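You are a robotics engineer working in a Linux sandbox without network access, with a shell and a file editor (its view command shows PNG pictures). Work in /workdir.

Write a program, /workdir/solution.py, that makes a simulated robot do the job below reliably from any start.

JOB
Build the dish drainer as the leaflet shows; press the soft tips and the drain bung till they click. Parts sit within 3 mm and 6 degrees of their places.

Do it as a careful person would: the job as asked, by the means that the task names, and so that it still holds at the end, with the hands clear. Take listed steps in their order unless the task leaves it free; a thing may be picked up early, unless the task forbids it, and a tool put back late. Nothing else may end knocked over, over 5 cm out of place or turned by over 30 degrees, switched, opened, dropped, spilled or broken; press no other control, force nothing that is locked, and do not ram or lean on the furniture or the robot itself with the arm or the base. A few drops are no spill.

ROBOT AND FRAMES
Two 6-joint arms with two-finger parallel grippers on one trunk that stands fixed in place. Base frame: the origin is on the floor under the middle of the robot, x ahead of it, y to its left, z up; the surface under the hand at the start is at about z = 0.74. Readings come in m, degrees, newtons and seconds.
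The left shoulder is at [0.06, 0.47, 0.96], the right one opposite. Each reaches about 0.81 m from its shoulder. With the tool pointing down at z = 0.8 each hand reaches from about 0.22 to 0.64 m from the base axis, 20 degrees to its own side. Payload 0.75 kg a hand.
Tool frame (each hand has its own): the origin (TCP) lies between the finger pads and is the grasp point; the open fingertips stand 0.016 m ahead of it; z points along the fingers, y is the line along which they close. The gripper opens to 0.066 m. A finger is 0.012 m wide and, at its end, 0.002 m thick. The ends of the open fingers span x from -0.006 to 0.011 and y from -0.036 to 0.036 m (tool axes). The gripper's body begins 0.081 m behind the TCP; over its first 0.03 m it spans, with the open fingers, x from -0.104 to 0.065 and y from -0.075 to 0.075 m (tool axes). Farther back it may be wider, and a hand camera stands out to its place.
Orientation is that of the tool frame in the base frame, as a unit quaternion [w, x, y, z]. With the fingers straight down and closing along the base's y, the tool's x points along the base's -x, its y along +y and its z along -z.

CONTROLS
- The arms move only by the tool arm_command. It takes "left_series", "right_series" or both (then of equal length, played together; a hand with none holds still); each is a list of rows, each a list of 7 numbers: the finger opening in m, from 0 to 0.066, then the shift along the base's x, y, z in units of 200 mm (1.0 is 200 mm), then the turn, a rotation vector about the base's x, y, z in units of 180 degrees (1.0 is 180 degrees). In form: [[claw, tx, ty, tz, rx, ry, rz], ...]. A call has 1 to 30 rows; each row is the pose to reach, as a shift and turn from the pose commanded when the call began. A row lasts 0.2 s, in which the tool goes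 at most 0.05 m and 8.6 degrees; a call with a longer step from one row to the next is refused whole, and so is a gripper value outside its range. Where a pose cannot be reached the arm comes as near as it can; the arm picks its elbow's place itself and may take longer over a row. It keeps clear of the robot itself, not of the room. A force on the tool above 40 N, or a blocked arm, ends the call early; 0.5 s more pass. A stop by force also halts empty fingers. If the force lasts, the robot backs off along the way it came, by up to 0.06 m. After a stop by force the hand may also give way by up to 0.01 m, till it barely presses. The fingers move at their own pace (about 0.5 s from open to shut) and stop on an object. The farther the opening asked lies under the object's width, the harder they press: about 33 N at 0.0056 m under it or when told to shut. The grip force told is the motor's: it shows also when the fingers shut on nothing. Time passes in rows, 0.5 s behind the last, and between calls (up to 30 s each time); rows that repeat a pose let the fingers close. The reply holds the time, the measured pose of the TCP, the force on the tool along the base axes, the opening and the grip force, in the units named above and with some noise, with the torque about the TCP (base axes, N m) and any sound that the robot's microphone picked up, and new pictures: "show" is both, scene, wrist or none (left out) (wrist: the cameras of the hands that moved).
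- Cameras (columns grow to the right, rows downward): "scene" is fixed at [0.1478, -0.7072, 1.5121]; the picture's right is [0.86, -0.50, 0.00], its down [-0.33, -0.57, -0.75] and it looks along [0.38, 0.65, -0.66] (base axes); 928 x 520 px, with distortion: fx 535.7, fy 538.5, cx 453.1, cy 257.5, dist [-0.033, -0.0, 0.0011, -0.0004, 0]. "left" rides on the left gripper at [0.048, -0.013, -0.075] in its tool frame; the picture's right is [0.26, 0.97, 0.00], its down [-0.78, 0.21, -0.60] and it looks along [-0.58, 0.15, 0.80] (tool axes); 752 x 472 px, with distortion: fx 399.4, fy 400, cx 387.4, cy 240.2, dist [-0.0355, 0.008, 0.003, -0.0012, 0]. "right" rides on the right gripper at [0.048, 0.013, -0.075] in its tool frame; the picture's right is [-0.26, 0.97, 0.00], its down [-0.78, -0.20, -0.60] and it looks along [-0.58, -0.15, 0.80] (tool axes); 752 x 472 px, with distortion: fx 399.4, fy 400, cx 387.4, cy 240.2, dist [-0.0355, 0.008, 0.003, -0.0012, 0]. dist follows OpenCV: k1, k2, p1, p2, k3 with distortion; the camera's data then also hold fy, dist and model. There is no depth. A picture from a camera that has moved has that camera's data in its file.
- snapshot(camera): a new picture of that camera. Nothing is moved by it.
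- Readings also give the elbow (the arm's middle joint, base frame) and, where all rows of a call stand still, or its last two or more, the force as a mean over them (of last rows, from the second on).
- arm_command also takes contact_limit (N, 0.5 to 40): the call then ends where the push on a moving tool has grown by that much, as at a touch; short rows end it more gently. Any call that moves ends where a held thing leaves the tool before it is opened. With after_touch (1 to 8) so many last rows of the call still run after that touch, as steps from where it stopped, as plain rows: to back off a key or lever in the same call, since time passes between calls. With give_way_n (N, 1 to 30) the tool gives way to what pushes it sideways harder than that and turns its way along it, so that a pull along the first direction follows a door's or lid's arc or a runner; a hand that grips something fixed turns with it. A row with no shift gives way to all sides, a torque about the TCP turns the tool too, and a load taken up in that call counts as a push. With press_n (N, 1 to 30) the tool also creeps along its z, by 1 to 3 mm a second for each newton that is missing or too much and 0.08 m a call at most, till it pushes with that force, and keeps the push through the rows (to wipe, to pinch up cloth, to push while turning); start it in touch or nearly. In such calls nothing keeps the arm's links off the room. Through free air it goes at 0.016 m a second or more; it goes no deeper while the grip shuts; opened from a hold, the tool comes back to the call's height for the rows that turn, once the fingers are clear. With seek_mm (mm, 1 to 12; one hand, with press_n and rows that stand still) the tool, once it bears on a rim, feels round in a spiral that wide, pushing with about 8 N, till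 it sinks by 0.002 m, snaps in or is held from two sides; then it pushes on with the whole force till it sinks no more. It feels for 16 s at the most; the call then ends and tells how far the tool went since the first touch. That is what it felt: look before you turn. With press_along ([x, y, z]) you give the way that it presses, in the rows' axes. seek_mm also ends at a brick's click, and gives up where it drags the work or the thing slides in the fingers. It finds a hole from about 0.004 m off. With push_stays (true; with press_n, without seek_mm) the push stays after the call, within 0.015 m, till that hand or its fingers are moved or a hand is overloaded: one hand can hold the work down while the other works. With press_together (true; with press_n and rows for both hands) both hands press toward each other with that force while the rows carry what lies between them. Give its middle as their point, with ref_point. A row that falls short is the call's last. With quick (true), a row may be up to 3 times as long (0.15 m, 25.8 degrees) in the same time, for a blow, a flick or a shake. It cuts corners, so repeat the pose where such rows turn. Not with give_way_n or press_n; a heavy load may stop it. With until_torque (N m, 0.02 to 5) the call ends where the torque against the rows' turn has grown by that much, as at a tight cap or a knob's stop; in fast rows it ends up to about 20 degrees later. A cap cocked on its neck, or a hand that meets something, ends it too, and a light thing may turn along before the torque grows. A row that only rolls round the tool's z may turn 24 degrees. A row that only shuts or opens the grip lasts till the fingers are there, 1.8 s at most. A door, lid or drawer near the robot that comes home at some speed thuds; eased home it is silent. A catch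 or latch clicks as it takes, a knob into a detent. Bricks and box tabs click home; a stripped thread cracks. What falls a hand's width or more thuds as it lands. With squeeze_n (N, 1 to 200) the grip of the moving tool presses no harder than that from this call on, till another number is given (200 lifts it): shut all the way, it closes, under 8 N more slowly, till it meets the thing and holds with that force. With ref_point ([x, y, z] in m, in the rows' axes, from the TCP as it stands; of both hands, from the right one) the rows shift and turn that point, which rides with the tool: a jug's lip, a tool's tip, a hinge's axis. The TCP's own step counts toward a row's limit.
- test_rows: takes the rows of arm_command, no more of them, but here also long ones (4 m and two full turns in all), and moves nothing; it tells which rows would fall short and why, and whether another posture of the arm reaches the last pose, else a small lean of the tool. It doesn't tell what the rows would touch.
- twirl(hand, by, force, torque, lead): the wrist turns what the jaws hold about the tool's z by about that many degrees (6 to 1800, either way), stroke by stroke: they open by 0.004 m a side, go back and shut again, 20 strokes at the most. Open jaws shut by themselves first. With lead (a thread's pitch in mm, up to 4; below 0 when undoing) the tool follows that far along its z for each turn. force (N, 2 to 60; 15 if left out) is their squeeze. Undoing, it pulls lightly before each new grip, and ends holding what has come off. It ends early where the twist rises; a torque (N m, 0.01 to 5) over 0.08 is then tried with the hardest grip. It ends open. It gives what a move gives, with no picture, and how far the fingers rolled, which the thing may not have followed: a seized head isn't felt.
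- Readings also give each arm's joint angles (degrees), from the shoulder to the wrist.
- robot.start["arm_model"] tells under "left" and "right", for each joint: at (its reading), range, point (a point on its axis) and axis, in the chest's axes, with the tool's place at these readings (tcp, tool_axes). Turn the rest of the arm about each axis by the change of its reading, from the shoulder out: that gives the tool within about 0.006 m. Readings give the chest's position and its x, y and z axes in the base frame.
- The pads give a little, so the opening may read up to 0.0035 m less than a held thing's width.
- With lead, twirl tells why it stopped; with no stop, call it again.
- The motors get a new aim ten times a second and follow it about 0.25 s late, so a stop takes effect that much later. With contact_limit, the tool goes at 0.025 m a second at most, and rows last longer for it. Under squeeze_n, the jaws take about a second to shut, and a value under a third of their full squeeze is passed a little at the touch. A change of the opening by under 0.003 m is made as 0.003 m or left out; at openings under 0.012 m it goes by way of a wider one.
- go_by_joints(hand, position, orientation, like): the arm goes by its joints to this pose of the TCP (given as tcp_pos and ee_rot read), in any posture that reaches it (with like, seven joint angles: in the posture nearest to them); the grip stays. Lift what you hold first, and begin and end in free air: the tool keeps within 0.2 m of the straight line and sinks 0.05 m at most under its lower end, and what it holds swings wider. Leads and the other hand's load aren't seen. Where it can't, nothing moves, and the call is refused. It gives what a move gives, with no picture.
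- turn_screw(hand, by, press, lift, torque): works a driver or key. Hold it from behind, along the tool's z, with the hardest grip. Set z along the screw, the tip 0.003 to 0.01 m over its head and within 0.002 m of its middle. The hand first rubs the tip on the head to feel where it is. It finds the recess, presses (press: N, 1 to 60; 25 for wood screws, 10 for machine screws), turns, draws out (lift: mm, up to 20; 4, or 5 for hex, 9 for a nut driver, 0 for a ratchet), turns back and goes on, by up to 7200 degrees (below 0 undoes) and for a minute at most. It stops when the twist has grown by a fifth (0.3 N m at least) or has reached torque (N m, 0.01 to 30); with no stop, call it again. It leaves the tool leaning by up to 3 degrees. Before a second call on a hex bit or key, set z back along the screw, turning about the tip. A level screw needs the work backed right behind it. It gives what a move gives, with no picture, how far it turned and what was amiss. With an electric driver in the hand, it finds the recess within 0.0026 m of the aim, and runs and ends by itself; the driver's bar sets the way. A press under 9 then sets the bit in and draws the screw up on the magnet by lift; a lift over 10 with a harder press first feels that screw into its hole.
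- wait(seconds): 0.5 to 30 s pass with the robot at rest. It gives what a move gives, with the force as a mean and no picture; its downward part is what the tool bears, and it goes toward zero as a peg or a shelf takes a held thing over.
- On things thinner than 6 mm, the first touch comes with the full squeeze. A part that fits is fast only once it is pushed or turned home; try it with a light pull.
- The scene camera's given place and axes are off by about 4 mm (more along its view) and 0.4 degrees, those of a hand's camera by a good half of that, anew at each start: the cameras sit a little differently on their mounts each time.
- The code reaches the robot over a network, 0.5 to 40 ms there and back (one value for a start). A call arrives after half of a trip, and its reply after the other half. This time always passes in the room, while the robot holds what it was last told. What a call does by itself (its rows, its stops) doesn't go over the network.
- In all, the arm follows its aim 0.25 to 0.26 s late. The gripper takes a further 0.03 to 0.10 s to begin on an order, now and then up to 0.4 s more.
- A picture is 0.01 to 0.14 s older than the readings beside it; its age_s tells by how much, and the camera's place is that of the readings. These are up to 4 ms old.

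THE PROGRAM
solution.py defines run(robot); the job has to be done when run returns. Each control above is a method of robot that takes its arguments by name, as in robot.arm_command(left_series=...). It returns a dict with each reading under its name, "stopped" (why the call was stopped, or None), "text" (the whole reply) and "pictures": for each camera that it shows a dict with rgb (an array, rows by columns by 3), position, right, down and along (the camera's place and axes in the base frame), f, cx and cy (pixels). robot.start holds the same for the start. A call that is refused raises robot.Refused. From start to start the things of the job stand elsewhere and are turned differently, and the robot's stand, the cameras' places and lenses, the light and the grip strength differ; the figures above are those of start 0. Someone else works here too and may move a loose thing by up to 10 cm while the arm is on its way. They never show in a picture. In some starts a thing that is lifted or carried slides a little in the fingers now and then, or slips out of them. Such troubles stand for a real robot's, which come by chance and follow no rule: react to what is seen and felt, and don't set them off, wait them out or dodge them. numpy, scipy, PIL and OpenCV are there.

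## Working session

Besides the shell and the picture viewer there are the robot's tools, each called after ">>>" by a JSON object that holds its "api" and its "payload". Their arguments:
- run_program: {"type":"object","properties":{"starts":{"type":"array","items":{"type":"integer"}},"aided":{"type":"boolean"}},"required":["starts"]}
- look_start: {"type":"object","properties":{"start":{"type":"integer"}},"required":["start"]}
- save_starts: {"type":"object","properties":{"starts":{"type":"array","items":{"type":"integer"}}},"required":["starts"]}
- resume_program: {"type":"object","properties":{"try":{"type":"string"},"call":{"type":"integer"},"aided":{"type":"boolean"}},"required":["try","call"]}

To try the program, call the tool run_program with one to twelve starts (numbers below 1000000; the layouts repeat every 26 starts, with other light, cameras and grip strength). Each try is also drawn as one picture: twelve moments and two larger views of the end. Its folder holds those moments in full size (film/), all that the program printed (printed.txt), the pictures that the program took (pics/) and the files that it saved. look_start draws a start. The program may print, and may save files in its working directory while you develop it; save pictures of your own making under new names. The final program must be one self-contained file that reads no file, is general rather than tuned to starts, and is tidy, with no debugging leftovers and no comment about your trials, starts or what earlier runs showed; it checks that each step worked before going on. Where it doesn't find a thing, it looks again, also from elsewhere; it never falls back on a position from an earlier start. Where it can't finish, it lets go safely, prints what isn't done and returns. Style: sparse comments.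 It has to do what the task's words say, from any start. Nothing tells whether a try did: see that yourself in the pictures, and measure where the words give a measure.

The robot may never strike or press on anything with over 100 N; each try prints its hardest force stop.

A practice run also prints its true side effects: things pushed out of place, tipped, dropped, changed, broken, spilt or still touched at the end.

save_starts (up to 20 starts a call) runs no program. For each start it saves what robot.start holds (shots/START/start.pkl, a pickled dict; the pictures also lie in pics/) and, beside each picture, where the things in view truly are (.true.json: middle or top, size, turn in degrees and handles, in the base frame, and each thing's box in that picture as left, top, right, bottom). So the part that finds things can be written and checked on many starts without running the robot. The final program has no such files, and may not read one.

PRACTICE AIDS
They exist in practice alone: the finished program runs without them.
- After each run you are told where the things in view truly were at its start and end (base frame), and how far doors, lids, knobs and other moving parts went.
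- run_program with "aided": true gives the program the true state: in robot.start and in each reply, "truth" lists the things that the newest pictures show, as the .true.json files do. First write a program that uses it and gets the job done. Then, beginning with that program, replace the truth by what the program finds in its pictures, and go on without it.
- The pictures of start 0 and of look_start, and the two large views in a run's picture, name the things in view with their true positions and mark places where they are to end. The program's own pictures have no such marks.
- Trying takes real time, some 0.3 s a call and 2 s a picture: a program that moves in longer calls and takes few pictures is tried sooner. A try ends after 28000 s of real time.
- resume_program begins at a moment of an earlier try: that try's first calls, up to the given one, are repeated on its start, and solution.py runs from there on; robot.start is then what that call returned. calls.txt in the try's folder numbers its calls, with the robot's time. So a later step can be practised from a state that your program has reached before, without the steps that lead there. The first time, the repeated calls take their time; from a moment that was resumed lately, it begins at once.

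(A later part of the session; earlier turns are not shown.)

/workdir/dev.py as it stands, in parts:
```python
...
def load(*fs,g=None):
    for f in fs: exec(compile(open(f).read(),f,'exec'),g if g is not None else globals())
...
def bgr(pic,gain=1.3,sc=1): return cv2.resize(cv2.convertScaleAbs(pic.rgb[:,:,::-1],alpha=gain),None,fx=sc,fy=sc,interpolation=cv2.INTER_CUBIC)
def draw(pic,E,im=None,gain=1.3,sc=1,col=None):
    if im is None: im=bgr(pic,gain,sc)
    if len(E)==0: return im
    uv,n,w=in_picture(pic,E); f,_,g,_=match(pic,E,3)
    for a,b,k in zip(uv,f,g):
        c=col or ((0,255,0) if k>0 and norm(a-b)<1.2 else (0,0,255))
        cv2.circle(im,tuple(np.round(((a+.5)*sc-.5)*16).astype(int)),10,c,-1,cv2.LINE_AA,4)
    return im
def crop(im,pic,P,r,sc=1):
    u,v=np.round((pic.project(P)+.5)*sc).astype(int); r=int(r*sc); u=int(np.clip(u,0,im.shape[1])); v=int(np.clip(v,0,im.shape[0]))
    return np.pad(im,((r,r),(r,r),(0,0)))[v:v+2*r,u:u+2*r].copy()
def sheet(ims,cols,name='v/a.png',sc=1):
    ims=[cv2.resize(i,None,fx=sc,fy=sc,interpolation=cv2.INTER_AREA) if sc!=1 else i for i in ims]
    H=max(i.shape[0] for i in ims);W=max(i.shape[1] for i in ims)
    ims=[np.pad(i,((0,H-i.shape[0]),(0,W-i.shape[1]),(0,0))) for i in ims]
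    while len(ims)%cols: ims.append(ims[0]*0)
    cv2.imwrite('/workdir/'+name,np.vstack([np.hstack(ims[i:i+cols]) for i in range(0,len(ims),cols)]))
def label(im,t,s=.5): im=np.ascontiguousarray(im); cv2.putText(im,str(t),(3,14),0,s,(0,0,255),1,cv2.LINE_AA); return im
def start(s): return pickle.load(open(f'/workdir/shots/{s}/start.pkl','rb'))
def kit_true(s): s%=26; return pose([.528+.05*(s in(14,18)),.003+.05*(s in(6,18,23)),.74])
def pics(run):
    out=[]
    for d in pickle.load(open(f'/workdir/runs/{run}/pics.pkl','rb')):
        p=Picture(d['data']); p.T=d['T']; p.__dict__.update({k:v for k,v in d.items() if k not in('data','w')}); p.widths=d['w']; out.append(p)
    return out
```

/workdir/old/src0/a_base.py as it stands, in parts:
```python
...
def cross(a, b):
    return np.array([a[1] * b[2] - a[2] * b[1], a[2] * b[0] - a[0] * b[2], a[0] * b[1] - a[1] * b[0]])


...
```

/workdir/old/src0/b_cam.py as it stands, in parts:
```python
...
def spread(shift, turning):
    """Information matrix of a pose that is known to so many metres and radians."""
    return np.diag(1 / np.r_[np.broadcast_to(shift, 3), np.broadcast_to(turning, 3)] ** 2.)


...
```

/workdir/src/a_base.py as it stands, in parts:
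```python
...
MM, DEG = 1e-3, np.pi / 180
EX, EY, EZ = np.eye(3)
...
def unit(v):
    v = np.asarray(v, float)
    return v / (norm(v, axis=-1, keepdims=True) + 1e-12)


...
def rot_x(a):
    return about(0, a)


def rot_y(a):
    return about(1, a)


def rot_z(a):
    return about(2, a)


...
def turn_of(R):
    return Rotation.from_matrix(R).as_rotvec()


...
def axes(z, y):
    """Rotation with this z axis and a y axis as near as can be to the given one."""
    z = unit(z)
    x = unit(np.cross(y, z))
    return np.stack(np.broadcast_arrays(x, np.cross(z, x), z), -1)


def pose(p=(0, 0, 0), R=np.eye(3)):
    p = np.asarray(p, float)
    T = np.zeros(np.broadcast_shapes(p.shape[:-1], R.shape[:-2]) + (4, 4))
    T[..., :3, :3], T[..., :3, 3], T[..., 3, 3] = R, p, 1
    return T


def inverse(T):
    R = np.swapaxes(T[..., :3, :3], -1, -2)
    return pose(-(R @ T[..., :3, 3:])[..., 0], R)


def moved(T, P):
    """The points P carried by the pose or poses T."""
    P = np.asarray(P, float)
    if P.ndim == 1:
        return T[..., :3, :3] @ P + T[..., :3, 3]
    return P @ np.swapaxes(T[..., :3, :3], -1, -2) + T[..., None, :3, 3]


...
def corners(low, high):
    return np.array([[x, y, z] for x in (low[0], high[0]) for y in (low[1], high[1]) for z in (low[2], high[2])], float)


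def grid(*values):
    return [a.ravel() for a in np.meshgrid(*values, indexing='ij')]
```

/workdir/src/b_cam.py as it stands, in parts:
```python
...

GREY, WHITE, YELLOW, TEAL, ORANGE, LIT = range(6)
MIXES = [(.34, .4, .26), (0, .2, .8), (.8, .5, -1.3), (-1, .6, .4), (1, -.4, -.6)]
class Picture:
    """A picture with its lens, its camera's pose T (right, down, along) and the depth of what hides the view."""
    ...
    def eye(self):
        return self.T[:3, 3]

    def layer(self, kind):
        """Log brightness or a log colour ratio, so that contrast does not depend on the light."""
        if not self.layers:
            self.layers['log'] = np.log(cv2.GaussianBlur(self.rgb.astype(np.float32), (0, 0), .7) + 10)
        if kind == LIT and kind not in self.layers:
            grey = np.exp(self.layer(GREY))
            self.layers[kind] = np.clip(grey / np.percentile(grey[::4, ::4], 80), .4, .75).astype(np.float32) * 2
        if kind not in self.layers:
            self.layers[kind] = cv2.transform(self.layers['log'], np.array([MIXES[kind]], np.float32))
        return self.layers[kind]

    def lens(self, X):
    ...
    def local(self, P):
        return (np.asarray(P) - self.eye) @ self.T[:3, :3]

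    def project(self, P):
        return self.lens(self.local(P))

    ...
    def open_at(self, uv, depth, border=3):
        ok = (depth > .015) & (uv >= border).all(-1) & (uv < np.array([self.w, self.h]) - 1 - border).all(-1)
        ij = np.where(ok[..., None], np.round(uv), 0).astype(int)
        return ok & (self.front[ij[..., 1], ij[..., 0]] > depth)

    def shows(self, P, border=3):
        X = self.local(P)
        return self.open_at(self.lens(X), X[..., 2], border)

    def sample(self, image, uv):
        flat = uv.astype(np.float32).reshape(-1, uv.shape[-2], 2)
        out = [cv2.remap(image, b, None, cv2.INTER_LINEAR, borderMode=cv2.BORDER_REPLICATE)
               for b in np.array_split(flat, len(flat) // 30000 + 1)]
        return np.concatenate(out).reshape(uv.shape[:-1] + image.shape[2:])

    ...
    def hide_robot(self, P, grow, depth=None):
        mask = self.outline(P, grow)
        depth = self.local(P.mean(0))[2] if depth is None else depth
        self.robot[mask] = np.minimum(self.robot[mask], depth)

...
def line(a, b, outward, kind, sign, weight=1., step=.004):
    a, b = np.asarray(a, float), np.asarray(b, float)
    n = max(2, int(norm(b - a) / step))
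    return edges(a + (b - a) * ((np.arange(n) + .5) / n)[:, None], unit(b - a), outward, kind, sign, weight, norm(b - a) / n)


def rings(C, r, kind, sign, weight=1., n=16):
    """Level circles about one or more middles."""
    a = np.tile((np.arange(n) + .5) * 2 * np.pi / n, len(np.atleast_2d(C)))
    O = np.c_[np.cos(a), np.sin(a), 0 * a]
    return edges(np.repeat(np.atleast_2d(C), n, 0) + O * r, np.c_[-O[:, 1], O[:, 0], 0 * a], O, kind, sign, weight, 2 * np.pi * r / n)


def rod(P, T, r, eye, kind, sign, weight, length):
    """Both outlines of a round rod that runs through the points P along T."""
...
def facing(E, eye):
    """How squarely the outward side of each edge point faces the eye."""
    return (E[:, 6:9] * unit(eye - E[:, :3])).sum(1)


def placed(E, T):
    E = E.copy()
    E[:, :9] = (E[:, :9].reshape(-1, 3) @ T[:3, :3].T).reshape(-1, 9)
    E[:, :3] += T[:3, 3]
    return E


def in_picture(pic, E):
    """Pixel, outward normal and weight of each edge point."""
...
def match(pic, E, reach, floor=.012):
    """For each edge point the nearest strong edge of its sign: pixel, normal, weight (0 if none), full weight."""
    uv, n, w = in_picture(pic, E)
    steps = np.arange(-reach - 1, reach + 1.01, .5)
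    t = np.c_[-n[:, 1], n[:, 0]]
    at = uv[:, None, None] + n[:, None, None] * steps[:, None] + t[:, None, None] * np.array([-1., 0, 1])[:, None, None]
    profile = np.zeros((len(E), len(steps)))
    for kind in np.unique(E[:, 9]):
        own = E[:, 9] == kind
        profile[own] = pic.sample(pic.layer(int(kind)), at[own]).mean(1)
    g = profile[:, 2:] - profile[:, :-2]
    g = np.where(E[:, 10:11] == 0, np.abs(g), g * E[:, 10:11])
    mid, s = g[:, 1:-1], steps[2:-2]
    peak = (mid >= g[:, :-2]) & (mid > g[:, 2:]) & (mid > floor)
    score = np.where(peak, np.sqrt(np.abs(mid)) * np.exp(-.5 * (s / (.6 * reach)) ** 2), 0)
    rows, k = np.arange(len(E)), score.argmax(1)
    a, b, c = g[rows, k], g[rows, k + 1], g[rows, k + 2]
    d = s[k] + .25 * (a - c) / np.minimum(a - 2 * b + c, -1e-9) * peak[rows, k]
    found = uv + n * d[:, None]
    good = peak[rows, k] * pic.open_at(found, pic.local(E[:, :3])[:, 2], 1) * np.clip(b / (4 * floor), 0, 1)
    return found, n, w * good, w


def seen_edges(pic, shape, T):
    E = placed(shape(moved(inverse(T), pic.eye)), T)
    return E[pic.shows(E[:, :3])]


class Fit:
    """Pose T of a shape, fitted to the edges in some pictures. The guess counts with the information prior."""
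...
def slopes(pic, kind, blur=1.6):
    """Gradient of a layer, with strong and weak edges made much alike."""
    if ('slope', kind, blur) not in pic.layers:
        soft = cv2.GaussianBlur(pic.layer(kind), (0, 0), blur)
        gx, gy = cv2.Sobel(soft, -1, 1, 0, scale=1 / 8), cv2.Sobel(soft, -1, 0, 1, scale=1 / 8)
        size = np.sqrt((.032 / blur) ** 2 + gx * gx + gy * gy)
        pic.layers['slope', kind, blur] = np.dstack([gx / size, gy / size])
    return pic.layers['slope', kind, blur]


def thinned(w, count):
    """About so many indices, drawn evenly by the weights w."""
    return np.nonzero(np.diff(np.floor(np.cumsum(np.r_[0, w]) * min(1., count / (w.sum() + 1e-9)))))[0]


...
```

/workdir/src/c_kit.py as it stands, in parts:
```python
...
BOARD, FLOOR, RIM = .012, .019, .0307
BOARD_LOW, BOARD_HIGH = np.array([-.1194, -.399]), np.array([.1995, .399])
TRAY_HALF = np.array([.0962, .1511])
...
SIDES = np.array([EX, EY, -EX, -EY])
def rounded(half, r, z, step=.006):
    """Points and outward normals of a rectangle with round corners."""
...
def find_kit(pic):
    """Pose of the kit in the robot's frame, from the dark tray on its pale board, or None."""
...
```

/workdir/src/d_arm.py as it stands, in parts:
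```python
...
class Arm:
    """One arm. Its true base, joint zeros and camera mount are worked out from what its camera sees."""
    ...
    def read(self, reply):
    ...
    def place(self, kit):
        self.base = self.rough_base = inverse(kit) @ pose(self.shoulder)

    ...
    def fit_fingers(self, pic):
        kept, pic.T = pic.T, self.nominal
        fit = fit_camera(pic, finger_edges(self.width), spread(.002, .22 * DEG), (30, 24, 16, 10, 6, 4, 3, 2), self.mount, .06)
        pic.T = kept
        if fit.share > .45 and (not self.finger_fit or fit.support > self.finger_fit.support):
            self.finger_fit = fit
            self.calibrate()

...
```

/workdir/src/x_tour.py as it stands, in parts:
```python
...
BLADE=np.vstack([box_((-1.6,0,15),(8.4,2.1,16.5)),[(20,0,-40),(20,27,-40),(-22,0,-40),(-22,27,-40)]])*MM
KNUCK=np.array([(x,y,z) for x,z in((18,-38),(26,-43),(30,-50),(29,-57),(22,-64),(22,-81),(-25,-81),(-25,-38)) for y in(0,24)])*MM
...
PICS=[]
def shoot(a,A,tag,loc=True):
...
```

View /workdir/v/a.png

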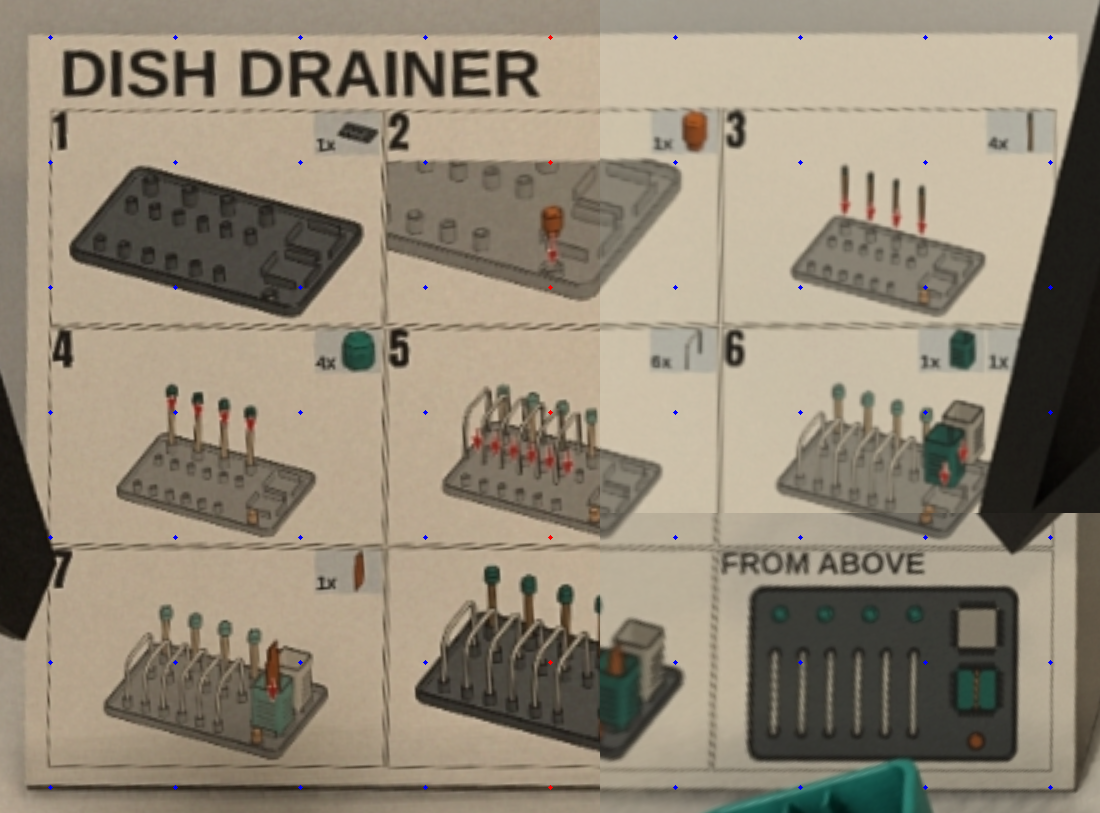

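```bash
cd /workdir; df -h . | tail -1; ls runs/010_start0 runs/010_start0/pics | head -20
python3 - <<'E'
import re
s=open('src/b_cam.py').read()
s=s.replace("GREY, WHITE, YELLOW, TEAL, ORANGE, LIT = range(6)","GREY, WHITE, YELLOW, TEAL, ORANGE, LIT, ANY = range(7)")
s=s.replace("""        if kind not in self.layers:
            self.layers[kind] = cv2""","""        if kind == ANY and kind not in self.layers:
            self.layers[kind] = np.dstack([self.layer(GREY), self.layer(YELLOW)])
        if kind not in self.layers:
            self.layers[kind] = cv2""")
s=s.replace("""    profile = np.zeros((len(E), len(steps)))
    for kind in np.unique(E[:, 9]):
        own = E[:, 9] == kind
        profile[own] = pic.sample(pic.layer(int(kind)), at[own]).mean(1)
    g = profile[:, 2:] - profile[:, :-2]
""","""    g = np.zeros((len(E), len(steps) - 2))
    for kind in np.unique(E[:, 9]):
        own = E[:, 9] == kind
        profile = pic.sample(pic.layer(int(kind)), at[own]).mean(1)
        rise = profile[:, 2:] - profile[:, :-2]
        g[own] = norm(rise, axis=2) if kind == ANY else rise
""")
s=s.replace("""        size = np.sqrt((.032""","""        if kind == ANY:
            first = np.less(*np.dsplit(gx * gx + gy * gy, 2))[..., 0]
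            gx, gy = np.where(first, gx[..., 1], gx[..., 0]), np.where(first, gy[..., 1], gy[..., 0])
        size = np.sqrt((.032""").replace("first","second")
open('src/b_cam.py','w').write(s)
E
grep -n second src/b_cam.py
cat > src/e_shape.py <<'E'


# ---------------------------------------------------------------- shapes of the parts
# Each part's frame has its origin in the middle of the end that goes down and its z pointing up as built.

def chain(P, r, step):
    """Balls of radius r along a line through the points P."""
    P = np.asarray(P, float)
    along = np.r_[0, np.cumsum(norm(np.diff(P, axis=0), axis=1))]
    at = np.linspace(0, along[-1], int(along[-1] / step) + 2)
    return np.c_[np.array([np.interp(at, along, c) for c in P.T]).T, np.full(len(at), r)]


def balls(P, r):
    P = np.atleast_2d(P)
    return np.c_[P, np.full(len(P), r)]


def carried(T, B):
    return np.c_[moved(T, B[:, :3]), B[:, 3]]


def upright(degrees):
    """Direction in the xz plane that leans so far from straight down."""
    return np.array([np.sin(degrees * DEG), 0, -np.cos(degrees * DEG)])


class Shape:
    """Edges, solid, resting poses and grasps of one kind of part. spins are the turns that leave it the same."""

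    def __init__(self, middle, solid, hull, spins, rests):
        self.middle, self.solid, self.hull = np.array(middle) * MM, solid, hull
        self.spins = pose(R=rot_z(np.arange(spins) * 2 * np.pi / spins))
        self.round = spins > 4
        self.rests = [pose(R=R) @ pose(-self.middle) for R in rests]
        self.size = norm(hull - self.middle, axis=1).max()
        self.grasps, self.widths, self.costs = np.zeros((0, 4, 4)), np.zeros(0), np.zeros(0)

    def add_grasp(self, point, pointing, closing, depth, width, cost=0.):
        """The point (mm) is to lie between the pads, depth mm ahead of the hand's origin."""
        for R in axes(pointing, np.outer([1, -1], closing)):
            T = pose((point - R @ [3, 0, depth]) * MM, R)
            self.grasps = np.concatenate([self.grasps, [T]])
            self.widths, self.costs = np.r_[self.widths, width * MM], np.r_[self.costs, cost]

    def yaws(self, rest, step):
        """The resting pose turned about the vertical, without turns that look alike."""
        period = 2 * np.pi / len(self.spins) if abs(rest[2, 2]) > .99 else 2 * np.pi
        return pose(R=rot_z(np.arange(0, period - 1e-6, step))) @ rest


class Turned(Shape):
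    """A part that is round about z. Its outline (radius, height in mm) runs from the bottom's middle to the top's."""

    def __init__(self, outline, layer, solid, rests):
        self.outline, self.layer = np.array(outline, float) * MM, layer
        hull = np.vstack([rings(EZ * z, r, 0, 0, n=12)[:, :3] for r, z in self.outline[1:-1]])
        super().__init__((0, 0, outline[-1][1] / 2), solid, hull, 24, [rot_y(a * DEG) for a in rests])

    def contains(self, P):
        r, z = self.outline.T
        return np.hypot(P[..., 0], P[..., 1]) < np.interp(P[..., 2], z + np.arange(len(z)) * 1e-9, r, 0, 0) - .0004

    def edges(self, eye):
        r, z = self.outline.T
        N = unit(np.c_[np.diff(z), -np.diff(r)])
        far, side = np.hypot(eye[0], eye[1]), np.arctan2(eye[1], eye[0])
        need = N[:, 0] * r[:-1] - N[:, 1] * (eye[2] - z[:-1])
        out = []
        for i in np.nonzero(np.abs(need) < N[:, 0] * far)[0]:
            for a in side + np.arccos(need[i] / (N[i, 0] * far)) * np.array([1, -1]):
                o = np.array([np.cos(a), np.sin(a), 0])
                out.append(line(o * r[i] + EZ * z[i], o * r[i + 1] + EZ * z[i + 1], o * N[i, 0] + EZ * N[i, 1], self.layer, -1, step=.002))
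        for i in range(1, len(N)):
            if N[i - 1, 0] * N[i, 1] > N[i - 1, 1] * N[i, 0]:
                E = rings(EZ * z[i], r[i], self.layer, -1, n=28)
                ahead = E[:, 6:9] @ eye
                E[:, 6:9] = unit(E[:, 6:9] * (N[i - 1, 0] + N[i, 0]) + EZ * (N[i - 1, 1] + N[i, 1]))
                out.append(E[(N[i - 1, 0] * ahead > need[i - 1]) != (N[i, 0] * ahead > need[i])])
        E = np.vstack(out)
        sight = E[:, None, :3] + unit(eye - E[:, :3])[:, None] * np.arange(-.024, .0241, .002)[:, None]
        return np.vstack([E[~self.contains(sight).any(1)]] + self.marks(eye))

    def marks(self, eye):
        return []

    def band(self, eye, z, r, kind, sign, weight):
        """The near half of a line round the part; outward is up."""
        E = rings(EZ * z, r, kind, sign, weight, 28)
        E = E[facing(E, eye) > .35]
        E[:, 6:9] = EZ
        return E


class Tip(Turned):
    def __init__(self):
        super().__init__([(0, 0), (7.8, 0), (9, 1.2), (9, 16), (4.5, 20), (0, 20)], TEAL, balls([(0, 0, .008), (0, 0, .012)], .0095), (0, 90, 139, 180))
        for lean in (0, 20, 35, 45, 55, 70, 90, 110, 125, 135, 160, 180):
            for height, depth, cost in ((11, 9, 0), (10, 11.5, .3)):
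                self.add_grasp((0, 0, height if lean < 100 else 19 - height), upright(lean), EY, depth, 18, cost)

    def marks(self, eye):
        up = unit(eye - self.middle)[2]
        out = [rings((0, 0, 0), .0052, GREY, 1, 1.5, 20)] * int(up < -.25)
        return out + [self.band(eye, z, .009, GREY, sign, .5) for z, sign in ((.0128, -1), (.0138, 1)) if -.75 < up < 0]


class Bung(Turned):
    def __init__(self):
        super().__init__([(0, 0), (4.3, 0), (5.5, 1.2), (5.5, 8), (7.8, 8), (9, 9.2), (9, 22.5), (7.5, 24), (0, 24)], ORANGE,
                         np.array([(0, 0, .005, .006), (0, 0, .015, .0095), (0, 0, .018, .0095)]), (90, 180))
        for lean in (0, 20, 35, 45, 55, 70, 90, 110, 125, 135, 160, 180):
            for height, depth, cost in ((19, 9, 0), (18, 11.5, .3)):
                self.add_grasp((0, 0, height if lean < 100 else 33 - height), upright(lean), EY, depth, 18, cost)


class Peg(Turned):
    def __init__(self):
        super().__init__([(0, 0), (4, 0), (5, 1), (5, 99), (4, 100), (0, 100)], ORANGE, chain([(0, 0, .004), (0, 0, .096)], .0052, .005), (90,))
        for lean in (20, 35, 45, 55, 65, 80, 90, 105, 120, 135):
            for height, cost in ((88, 0), (72, .1), (50, .3), (35, .6)):
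                if lean > 30 or height > 80:
                    self.add_grasp((0, 0, height), upright(lean), EY, 7, 10, cost)
                    self.add_grasp((0, 0, height), upright(lean), EY, 13, 10, cost + 1)

    def edges(self, eye):
        E = super().edges(eye)
        dyed = (E[:, 2] > BAND[0] - .001) & (E[:, 2] < BAND[1] + .001)
        E[dyed, 9] = TEAL
        return np.vstack([E] + [self.band(eye, z, .005, TEAL, sign, 2) for z, sign in zip(BAND, (1, -1))])


BAND = [.088, .095]


class Hoop(Shape):
    WIRE, HALF, TOP, BEND = .003, .045, .088, .02

    def __init__(self):
        a = np.linspace(0, np.pi / 2, 9)
        half = np.vstack([(self.HALF, 0, 0), np.c_[self.HALF + self.BEND * (np.cos(a) - 1), 0 * a, self.TOP + self.BEND * (np.sin(a) - 1)]])
        solid = chain(np.vstack([half, half[::-1] * [-1, 1, 1]]), self.WIRE, .004)
        self.path, self.ways = solid[:, :3], unit(np.gradient(solid[:, :3], axis=0))
        hull = np.vstack([self.path[::6] + self.WIRE * d for d in (EY, -EY)] + [self.path[[0, -1]]])
        super().__init__((0, 0, 52), solid, hull, 2, [rot_x(np.pi / 2)])
        for lean, bearing in zip(*grid((0, 15, 30, 40, 50, 60, 75, 90, 105, 125), range(-90, 90, 15))):
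            pointing = rot_z(bearing * DEG) @ upright(lean)
            if abs(pointing[0]) < .8 and (lean or not bearing):
                closing = unit(np.cross(pointing, EX))
                self.add_grasp((0, 0, self.TOP / MM), pointing, closing, 8, 6, closing[2] ** 2 + pointing[0] ** 2)

    def edges(self, eye):
        ends = [line(c - d * .002, c + d * .002, -EZ, ANY, 0, 2, .001) for c in self.path[[0, -1]] for d in [unit(np.cross(eye - c, EZ))]]
        for E in ends:
            sight = eye - E[0, :3]
            E[:, :3] += unit(sight * [1, 1, 0]) * np.sign(sight[2]) * .002
        return np.vstack([rod(self.path[1:-1], self.ways[1:-1], self.WIRE, eye, ANY, 0, 1., .004)] + ends)


class Cup(Shape):
    HALF, HEIGHT, CORNER, WALL = .026, .085, .005, .0022

    def __init__(self, ribbed):
        self.ribbed, self.layer = ribbed, (TEAL, -1) if ribbed else (ANY, 0)
        self.rim, self.out = rounded(np.full(2, self.HALF), self.CORNER, 0, .005)
        solid = [balls(self.rim - self.out * .0015 + EZ * (self.HEIGHT - .0015), .002), balls((self.rim - self.out * .003)[::2] + EZ * .003, .004),
                 balls(np.c_[tuple(grid((-.017, 0, .017), (-.017, 0, .017), np.linspace(.01, .068, 5)))], .0095)]
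        solid += [chain([c + EZ * .005, c + EZ * .08], .0045, .007) for c in corners((-.0217, -.0217, 0), (.0217, .0217, 0))[::2]]
        hull = np.vstack([corners((-a, -b, 0), (a, b, self.HEIGHT)) for a, b in ((.026, .022), (.022, .026))])
        rests = [np.eye(3), rot_y(np.pi / 2), rot_y(np.pi)] + [rot_x(np.pi / 2)] * ribbed
        super().__init__((0, 0, 42.5), np.vstack(solid), hull, 2 if ribbed else 4, rests)
        for closing in (EY, EX)[:1 + ribbed]:
            for lean in (0, 20, 35, 45, 55, 65, 80, 90, 110, 130, 160, 180):
                for height, cost in ((73, 0), (58, .2)) if lean < 100 else ((20, 0), (40, .2)):
                    self.add_grasp((0, 0, height), axes(EZ, closing) @ upright(lean), closing, 4, 52, cost)

    def edges(self, eye):
        along, out = np.cross(EZ, self.out), []
        seen = ((eye - self.rim) * self.out).sum(1) > 0
        for z, up in ((0, -1), (self.HEIGHT, 1)):
            E = edges(self.rim + EZ * z, along, unit(self.out + EZ * up), *self.layer, .7 if z else .4, .004)
            out.append(E[seen != ((eye[2] - z) * up > 0)])
        for c in corners(np.r_[[self.CORNER - self.HALF] * 2, 0], np.r_[[self.HALF - self.CORNER] * 2, 0])[::2]:
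            E = rod(c + np.outer(np.linspace(.004, .081, 16), EZ), EZ, self.CORNER, eye, *self.layer, .7, .005)
            out.append(E[(E[:, 6:8] * c[:2] >= 0).all(1)])
        if unit(eye - EZ * self.HEIGHT)[2] > .2:
            out.append(edges(self.rim - self.out * self.WALL + EZ * self.HEIGHT, along, self.out, GREY, 1, .7, .004)[seen])
        u, z, s = grid(np.linspace(-.013, .013, 6), np.arange(5) * .01 + SLOT[0], (-1, 1))
        ends, level = grid((-1, 1), np.arange(5) * .01 + SLOT[0])
        layer = TEAL if self.ribbed else GREY
        for o in SIDES:
            if unit(eye - o * self.HALF - EZ * .04) @ o > .25:
                t = np.cross(EZ, o)
                out.append(edges(o * self.HALF + np.outer(u, t) + np.outer(z + s * SLOT[1], EZ), t, np.outer(s, EZ), layer, 1, 1, .005))
                out.append(edges(o * self.HALF + np.outer(ends * SLOT[2], t) + np.outer(level, EZ), EZ, np.outer(ends, t), layer, 1, 1, .003))
        return np.vstack(out)


SLOT = [.021, .002, .0165]


class Divider(Shape):
    OUTLINE = np.array([(22, 0), (22, 80), (14, 80), (14, 102), (-14, 102), (-14, 80), (-22, 80), (-22, 0), (22, 0)], float) * MM

    def __init__(self):
        self.rim = np.insert(self.OUTLINE, 1, 0, axis=1)
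        inner = np.c_[tuple(grid(np.linspace(-.015, .015, 5), [0], np.linspace(.008, .073, 10)))]
        solid = np.vstack([chain(self.rim * [.95, 1, .98] + EZ * .001, .002, .004), balls(inner, .003), balls([(x, 0, z) for x in (-.006, .006) for z in (.082, .092)], .003)])
        super().__init__((0, 0, 48), solid, np.vstack([self.rim + EY * .0015, self.rim - EY * .0015]), 2, [rot_x(np.pi / 2)])
        for lean in (0, 20, 35, 45, 55, 65, 80, 90, 105, 120):
            for point, cost in (((0, 0, 94), 0), ((0, 0, 65), .3), ((-8, 0, 45), .3), ((-8, 0, 25), .6)):
                if lean > 30 or point[2] > 90:
                    self.add_grasp(point, upright(lean), EY, 9, 3, cost)

    def edges(self, eye):
        out = []
        for a, b in zip(self.rim, self.rim[1:]):
            o = unit(np.cross(b - a, -EY))
            face = EY * np.sign(eye[1]) * (-1 if (eye - a) @ o > 0 else 1)
            out.append(line(a + (b - a) * .03 + face * .0015, b - (b - a) * .03 + face * .0015, o + face, ORANGE, -1, step=.003))
        return np.vstack(out)


class Leaflet:
    """The leaning card. Its origin is the middle of its lower edge."""
    LEAN = 28.7 * DEG
    FACE = pose((0, 0, .002), axes([-np.cos(LEAN), 0, np.sin(LEAN)], [np.sin(LEAN), 0, np.cos(LEAN)]))
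    DARK = [[(79.6, 11), (187, 11), (187, 80), (79.6, 80)], [(-192, 213), (-102, 188.6), (-75, 226), (-166, 248.6)]]
    CARD = [(-210, .5), (210, .5), (210, 301), (-210, 301)]

    def __init__(self):
        out = []
        for outline, look in [(self.CARD, (ANY, 0, .6))] + [(outline, (GREY, 1, 1.5)) for outline in self.DARK]:
            P = np.c_[outline + outline[:1], np.zeros(5)] * MM
            out += [line(a + (b - a) * .06, b - (b - a) * .06, unit(np.cross(b - a, EZ)), *look, step=.008) for a, b in zip(P, P[1:])]
        out[0][:, 9:11] = GREY, -1
        self.printed = placed(np.vstack(out), self.FACE)

    def edges(self, eye):
        return self.printed


def ground(P):
    """Height of the table, board or tray floor under the points."""
    xy = P[..., :2]
    return np.where((np.abs(xy) < TRAY_HALF).all(-1), FLOOR, np.where(((xy > BOARD_LOW) & (xy < BOARD_HIGH)).all(-1), BOARD, 0.))


def disc(radius, step):
    x, y = grid(*[np.arange(-int(radius / step), int(radius / step) + 1) * step] * 2)
    return np.c_[x, y, 0 * x][np.hypot(x, y) <= radius]


def search(pics, shape, poses, shifts, keep, resting=True, count=70):
    """The best of these poses, each tried with all the shifts (and set down on the ground if resting)."""
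    found = []
    for T in poses:
        D = shifts.copy()
        if resting:
            hull = moved(T, shape.hull)
            hull = hull[np.argsort(hull[:, 2])[:12], None] + D
            D[:, 2] += (ground(hull) - hull[..., 2]).max(0)
        score, mean = np.zeros(len(D)), D.mean(0)
        for pic in pics:
            at = pose(mean) @ T
            E = placed(shape.edges(moved(inverse(at), pic.eye)), at)
            _, n, w = in_picture(pic, E)
            pick = thinned(w, count)
            if len(pick) < 4:
                continue
            E, n = E[pick], n[pick].astype(np.float32)
            X = (pic.local(E[:, :3])[:, None] + (D - mean) @ pic.T[:3, :3]).astype(np.float32)
            uv = pic.lens(X)
            seen = pic.open_at(uv, X[..., 2])
            for kind in np.unique(E[:, 9]):
                own = E[:, 9] == kind
                dot = (pic.sample(slopes(pic, int(kind)), uv[own]) * n[own, None]).sum(2)
                dot = np.maximum(np.where(E[own, 10:11] == 0, np.abs(dot), dot * E[own, 10:11]), 0)
                score += ((dot * dot * dot - np.where(E[own, 10:11] == 0, .25, .15)) * seen[own]).sum(0) * w.sum() / len(pick)
        for _ in range(2):
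            k = score.argmax()
            found.append((score[k], pose(D[k]) @ T))
            score[norm(D - D[k], axis=1) < .007] = -1e9
    return [T for _, T in sorted(found, key=lambda f: -f[0])[:keep]]


def find_leaflet(pics):
    card = Leaflet()
    x, y = grid(np.arange(-.05, .05, .005), np.arange(-.16, .16, .005))
    starts = search(pics, card, pose((.25, 0, 0), rot_z(np.arange(-14, 15, 2) * DEG)), np.c_[x, y, 0 * x], 3, False, 110)
    prior = spread([.02, .02, .003], np.array([.3, 1, 3]) * DEG)
    return max((Fit(pics, card.edges, T, prior) for T in starts), key=lambda f: f.support)
E
cat > t.py <<'E'
from dev import *
ims=[]
for s in range(26):
    p=Picture(start(s)['pictures']['scene']); p.T=inverse(find_kit(p))@p.T; t=time.time(); f=find_leaflet([p])
    print(s,f.T[:3,3]*1e3,np.degrees(turn_of(f.T[:3,:3])),'%.2f %.0f %.2f'%(f.share,f.support,time.time()-t))
    U,W=np.meshgrid(np.arange(-215,215,1.5),np.arange(305,-5,-1.5)); P=moved(f.T@Leaflet.FACE,np.stack([U,W,0*U],-1).reshape(-1,3)*MM).reshape(U.shape+(3,))
    ims.append(label(p.sample(bgr(p,1.2),p.project(P)),s))
sheet(ims,7,sc=.9)
E
python3 t.py
```

```text
/dev/vda        252G  1.9G   80G   3% /
runs/010_start0:
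calls.txt
film
film.png
log.txt
pics
pics.pkl
printed.txt
solution.py

runs/010_start0/pics:
000_left.json
000_left.png
000_right.json
000_right.png
000_scene.json
000_scene.png
007_left.json
007_left.png
010_left.json
245:            second = np.less(*np.dsplit(gx * gx + gy * gy, 2))[..., 0]
246:            gx, gy = np.where(second, gx[..., 1], gx[..., 0]), np.where(second, gy[..., 1], gy[..., 0])
0 [229.55 -79.93   3.08] [ 0.06  0.65 -2.09] 0.97 137 0.25
1 [224.64  12.14   1.78] [0.08 0.74 2.62] 0.99 141 0.25
2 [232.5   -2.28   1.73] [0.09 0.45 2.13] 0.97 144 0.25
3 [223.96  55.11  -1.26] [0.04 0.37 0.42] 0.96 132 0.25
4 [239.    13.09  -2.13] [-0.37 -0.93 -1.82] 0.70 90 0.24
5 [226.48  73.65   0.92] [0.13 0.95 1.66] 0.98 111 0.24
6 [224.99  11.76   1.53] [ 0.09  1.04 -0.41] 0.98 141 0.25
7 [222.72 -10.37   1.9 ] [0.09 0.84 2.07] 0.95 131 0.25
8 [233.27  27.83   2.13] [-0.26  0.49  0.92] 0.95 144 0.26
9 [230.9   -0.56   2.32] [0.11 1.1  2.25] 1.00 136 0.25
10 [241.64  27.68  -0.53] [0.45 0.52 0.59] 0.74 126 0.25
11 [236.64 -81.93  -0.09] [-0.08  0.46 -0.28] 0.93 138 0.25
12 [216.13  -8.61   2.89] [-0.09  0.11  0.  ] 0.79 119 0.24
13 [226.24 -20.19   2.51] [ 0.1   0.73 -1.62] 0.90 121 0.24
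14 [212.99   0.44   1.46] [0.12 0.91 0.28] 0.96 134 0.24
15 [228.22  -7.95   2.63] [ 0.13  1.01 -1.86] 0.96 120 0.25
16 [227.28 -17.3    1.47] [ 0.01  0.89 -2.27] 0.96 143 0.24
17 [233.6   90.03   2.04] [ 0.14  1.03 -0.71] 0.98 121 0.24
18 [219.04  10.2    1.02] [ 0.07  0.96 -1.27] 0.96 135 0.25
19 [237.36 -15.88   1.39] [0.09 0.6  0.17] 0.97 150 0.23
20 [235.51  40.55   2.18] [0.11 1.   0.3 ] 0.97 130 0.24
21 [222.11 -48.29   2.81] [0.14 1.1  2.45] 0.95 137 0.24
22 [236.02 -17.67   1.25] [ 0.17  0.7  -1.33] 0.97 123 0.24
23 [223.15  -2.93   2.89] [-0.2   0.53 -1.34] 0.98 141 0.24
24 [222.47 -22.45   1.64] [ 0.14  1.07 -0.45] 0.97 131 0.23
25 [234.84  42.48   2.59] [0.18 1.19 1.61] 0.97 124 0.24
```

View /workdir/v/a.png

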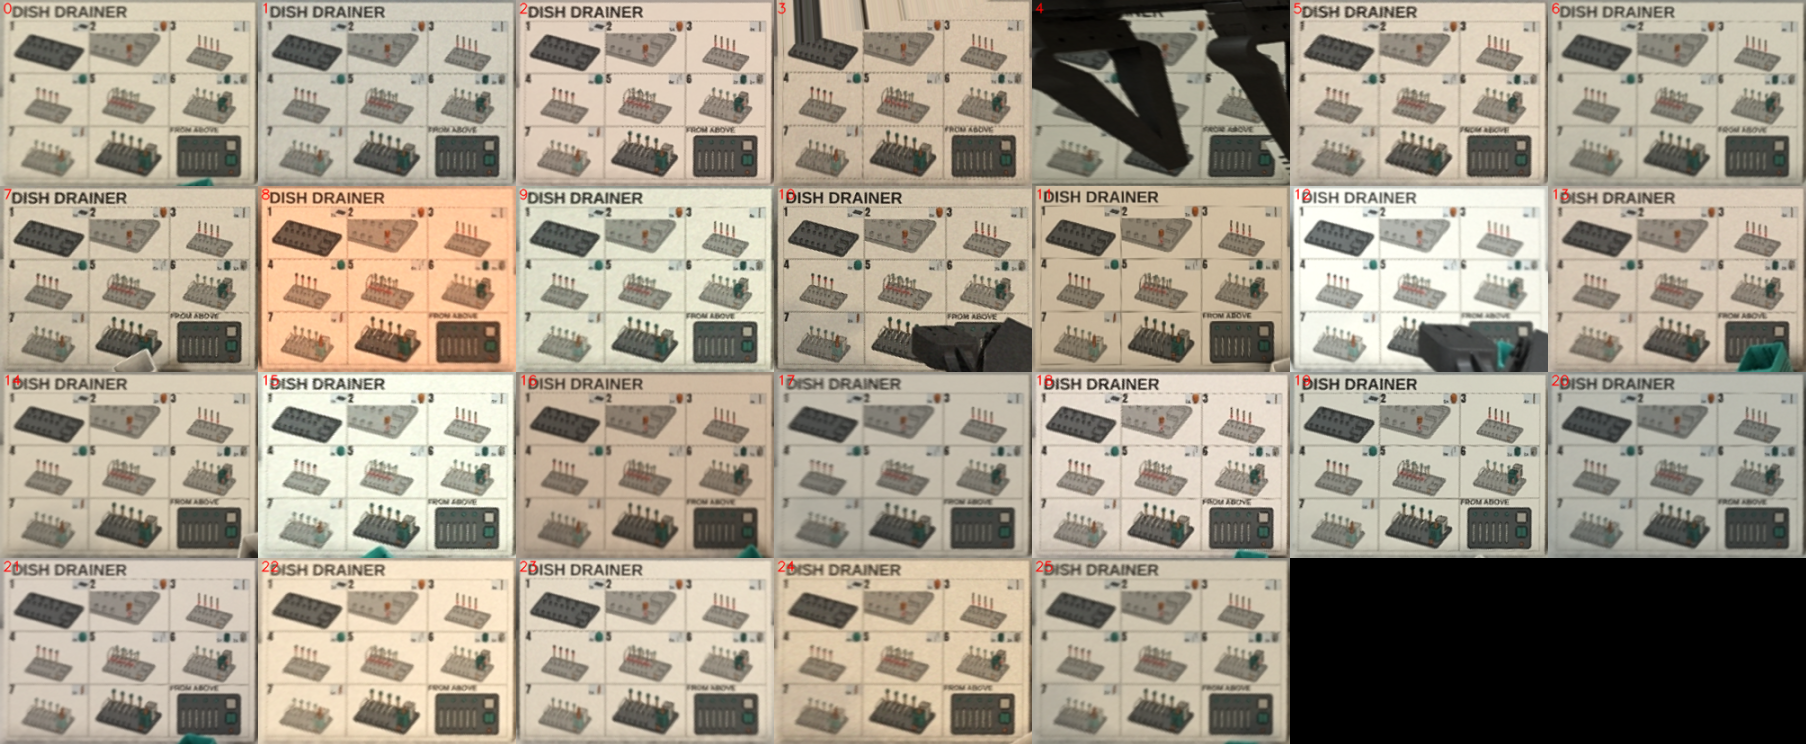

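```bash
cd /workdir; sed -i 's/LEAN = 28.7/LEAN = 29.6/' src/e_shape.py; cat > t6.py <<'E'
from dev import *
exec(open('src/x_tour.py').read())
class R_: pass
def old(s):
    rb=R_(); rb.start=start(s); kit=kit_true(s); A={h:Arm(rb,h) for h in('left','right')}; out=[]
    global P; P=lambda *a:None
    for a in A.values(): a.place(kit); a.fit_fingers(Picture(rb.start['pictures'][a.name]))
    for r in pickle.load(open(f'runs/006_start{s}/log.pkl','rb')):
        if r.get('pictures'):
            a=A[r['hand']]; a.send=lambda *x,**k:r; n=len(a.sightings); PICS.clear(); shoot(a,list(A.values()),'c')
            out.append(PICS[0])
    os.makedirs(f'runs/old{s}',exist_ok=True); pickle.dump(out[2:30:1]+out[32:],open(f'runs/old{s}/pics.pkl','wb')); print(len(out))
for s in(0,3): old(s)
E
python3 t6.py; rm t6.py; cat >> dev.py <<'E'
def maskf(V):
    g={}; exec(open('/workdir/src/x_tour.py').read(),globals()) if 'BLADE' not in globals() else None
    for p in V:
        for s in(1,-1):
            for B in(BLADE,KNUCK): p.hide_robot(moved(p.hands[p.name],(B+[0,p.widths[p.name]/2,0])*[1,s,1]),8,0)
    return V
def overlay(V,shape,T,r=50,sc=3,gain=1.4,size=None):
    c=moved(T,shape.middle); out=[]
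    for p in V:
        rr=size and shape.size*1.25*p.f[0]/p.local(c)[2]; s=size/2/rr if size else sc
        out.append(crop(draw(p,seen_edges(p,shape.edges,T),gain=gain,sc=s),p,c,rr or r,s))
    return out
def near(V,shape,T,n=4):
    c=moved(T,shape.middle); W=[p for p in V if p.shows(moved(T,shape.hull)).mean()>.85]
    return sorted(W,key=lambda p:norm(p.eye-c))[:n]
E
cat > t.py <<'E'
from dev import *
V=maskf(pics('010_start0')[:17]+pics('old0')); ims=[]
pr=spread(.01,20*DEG)
for sh,c,rad,st in((Tip(),(-.167,-.364,.01),.008,30),(Tip(),(-.131,-.269,.01),.008,30),(Bung(),(.14,.09,.02),.015,20),(Cup(True),(.131,-.254,.054),.015,10),(Cup(False),(.101,-.434,.048),.015,10),(Peg(),(.005,-.205,.012),0,0),(Hoop(),(-.01,.185,.012),0,0),(Divider(),(.13,.29,.012),0,0)):
    t=time.time()
    if rad:
        W=near(V,sh,pose(c)@sh.rests[0]); S=search(W,sh,pose(c)@np.concatenate([sh.yaws(r,st*DEG) for r in sh.rests[:1 if isinstance(sh,Cup) else 9]]),disc(rad,.002 if rad<.01 else .003),6)
    else: S=[pose(c)]; W=near(V,sh,S[0]); pr=spread(.002,2*DEG)
    t1=time.time()-t; F=[Fit(W,sh.edges,T,pr) for T in S]; f=max(F,key=lambda f:f.support-f.missed)
    print(type(sh).__name__,len(W),moved(f.T,sh.middle)*1e3,f.T[:3,2],'%.1f'%np.degrees(np.arctan2(f.T[1,0],f.T[0,0])),[round(g.share,2) for g in F],'%.2f %.2f'%(t1,time.time()-t-t1))
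    ims+=overlay(W[:3],sh,f.T,size=310)
sheet(ims,6)
E
python3 t.py
```

```text
Traceback (most recent call last):
  File "/workdir/t6.py", line 13, in <module>
    for s in(0,3): old(s)
                   ~~~^^^
  File "/workdir/t6.py", line 10, in old
    a=A[r['hand']]; a.send=lambda *x,**k:r; n=len(a.sightings); PICS.clear(); shoot(a,list(A.values()),'c')
      ~^^^^^^^^^^^
KeyError: None
Traceback (most recent call last):
  File "/workdir/t.py", line 2, in <module>
    V=maskf(pics('010_start0')[:17]+pics('old0')); ims=[]
                                    ~~~~^^^^^^^^
  File "/workdir/dev.py", line 32, in pics
    for d in pickle.load(open(f'/workdir/runs/{run}/pics.pkl','rb')):
                         ~~~~^^^^^^^^^^^^^^^^^^^^^^^^^^^^^^^^^^^^^^
FileNotFoundError: [Errno 2] No such file or directory: '/workdir/runs/old0/pics.pkl'
```

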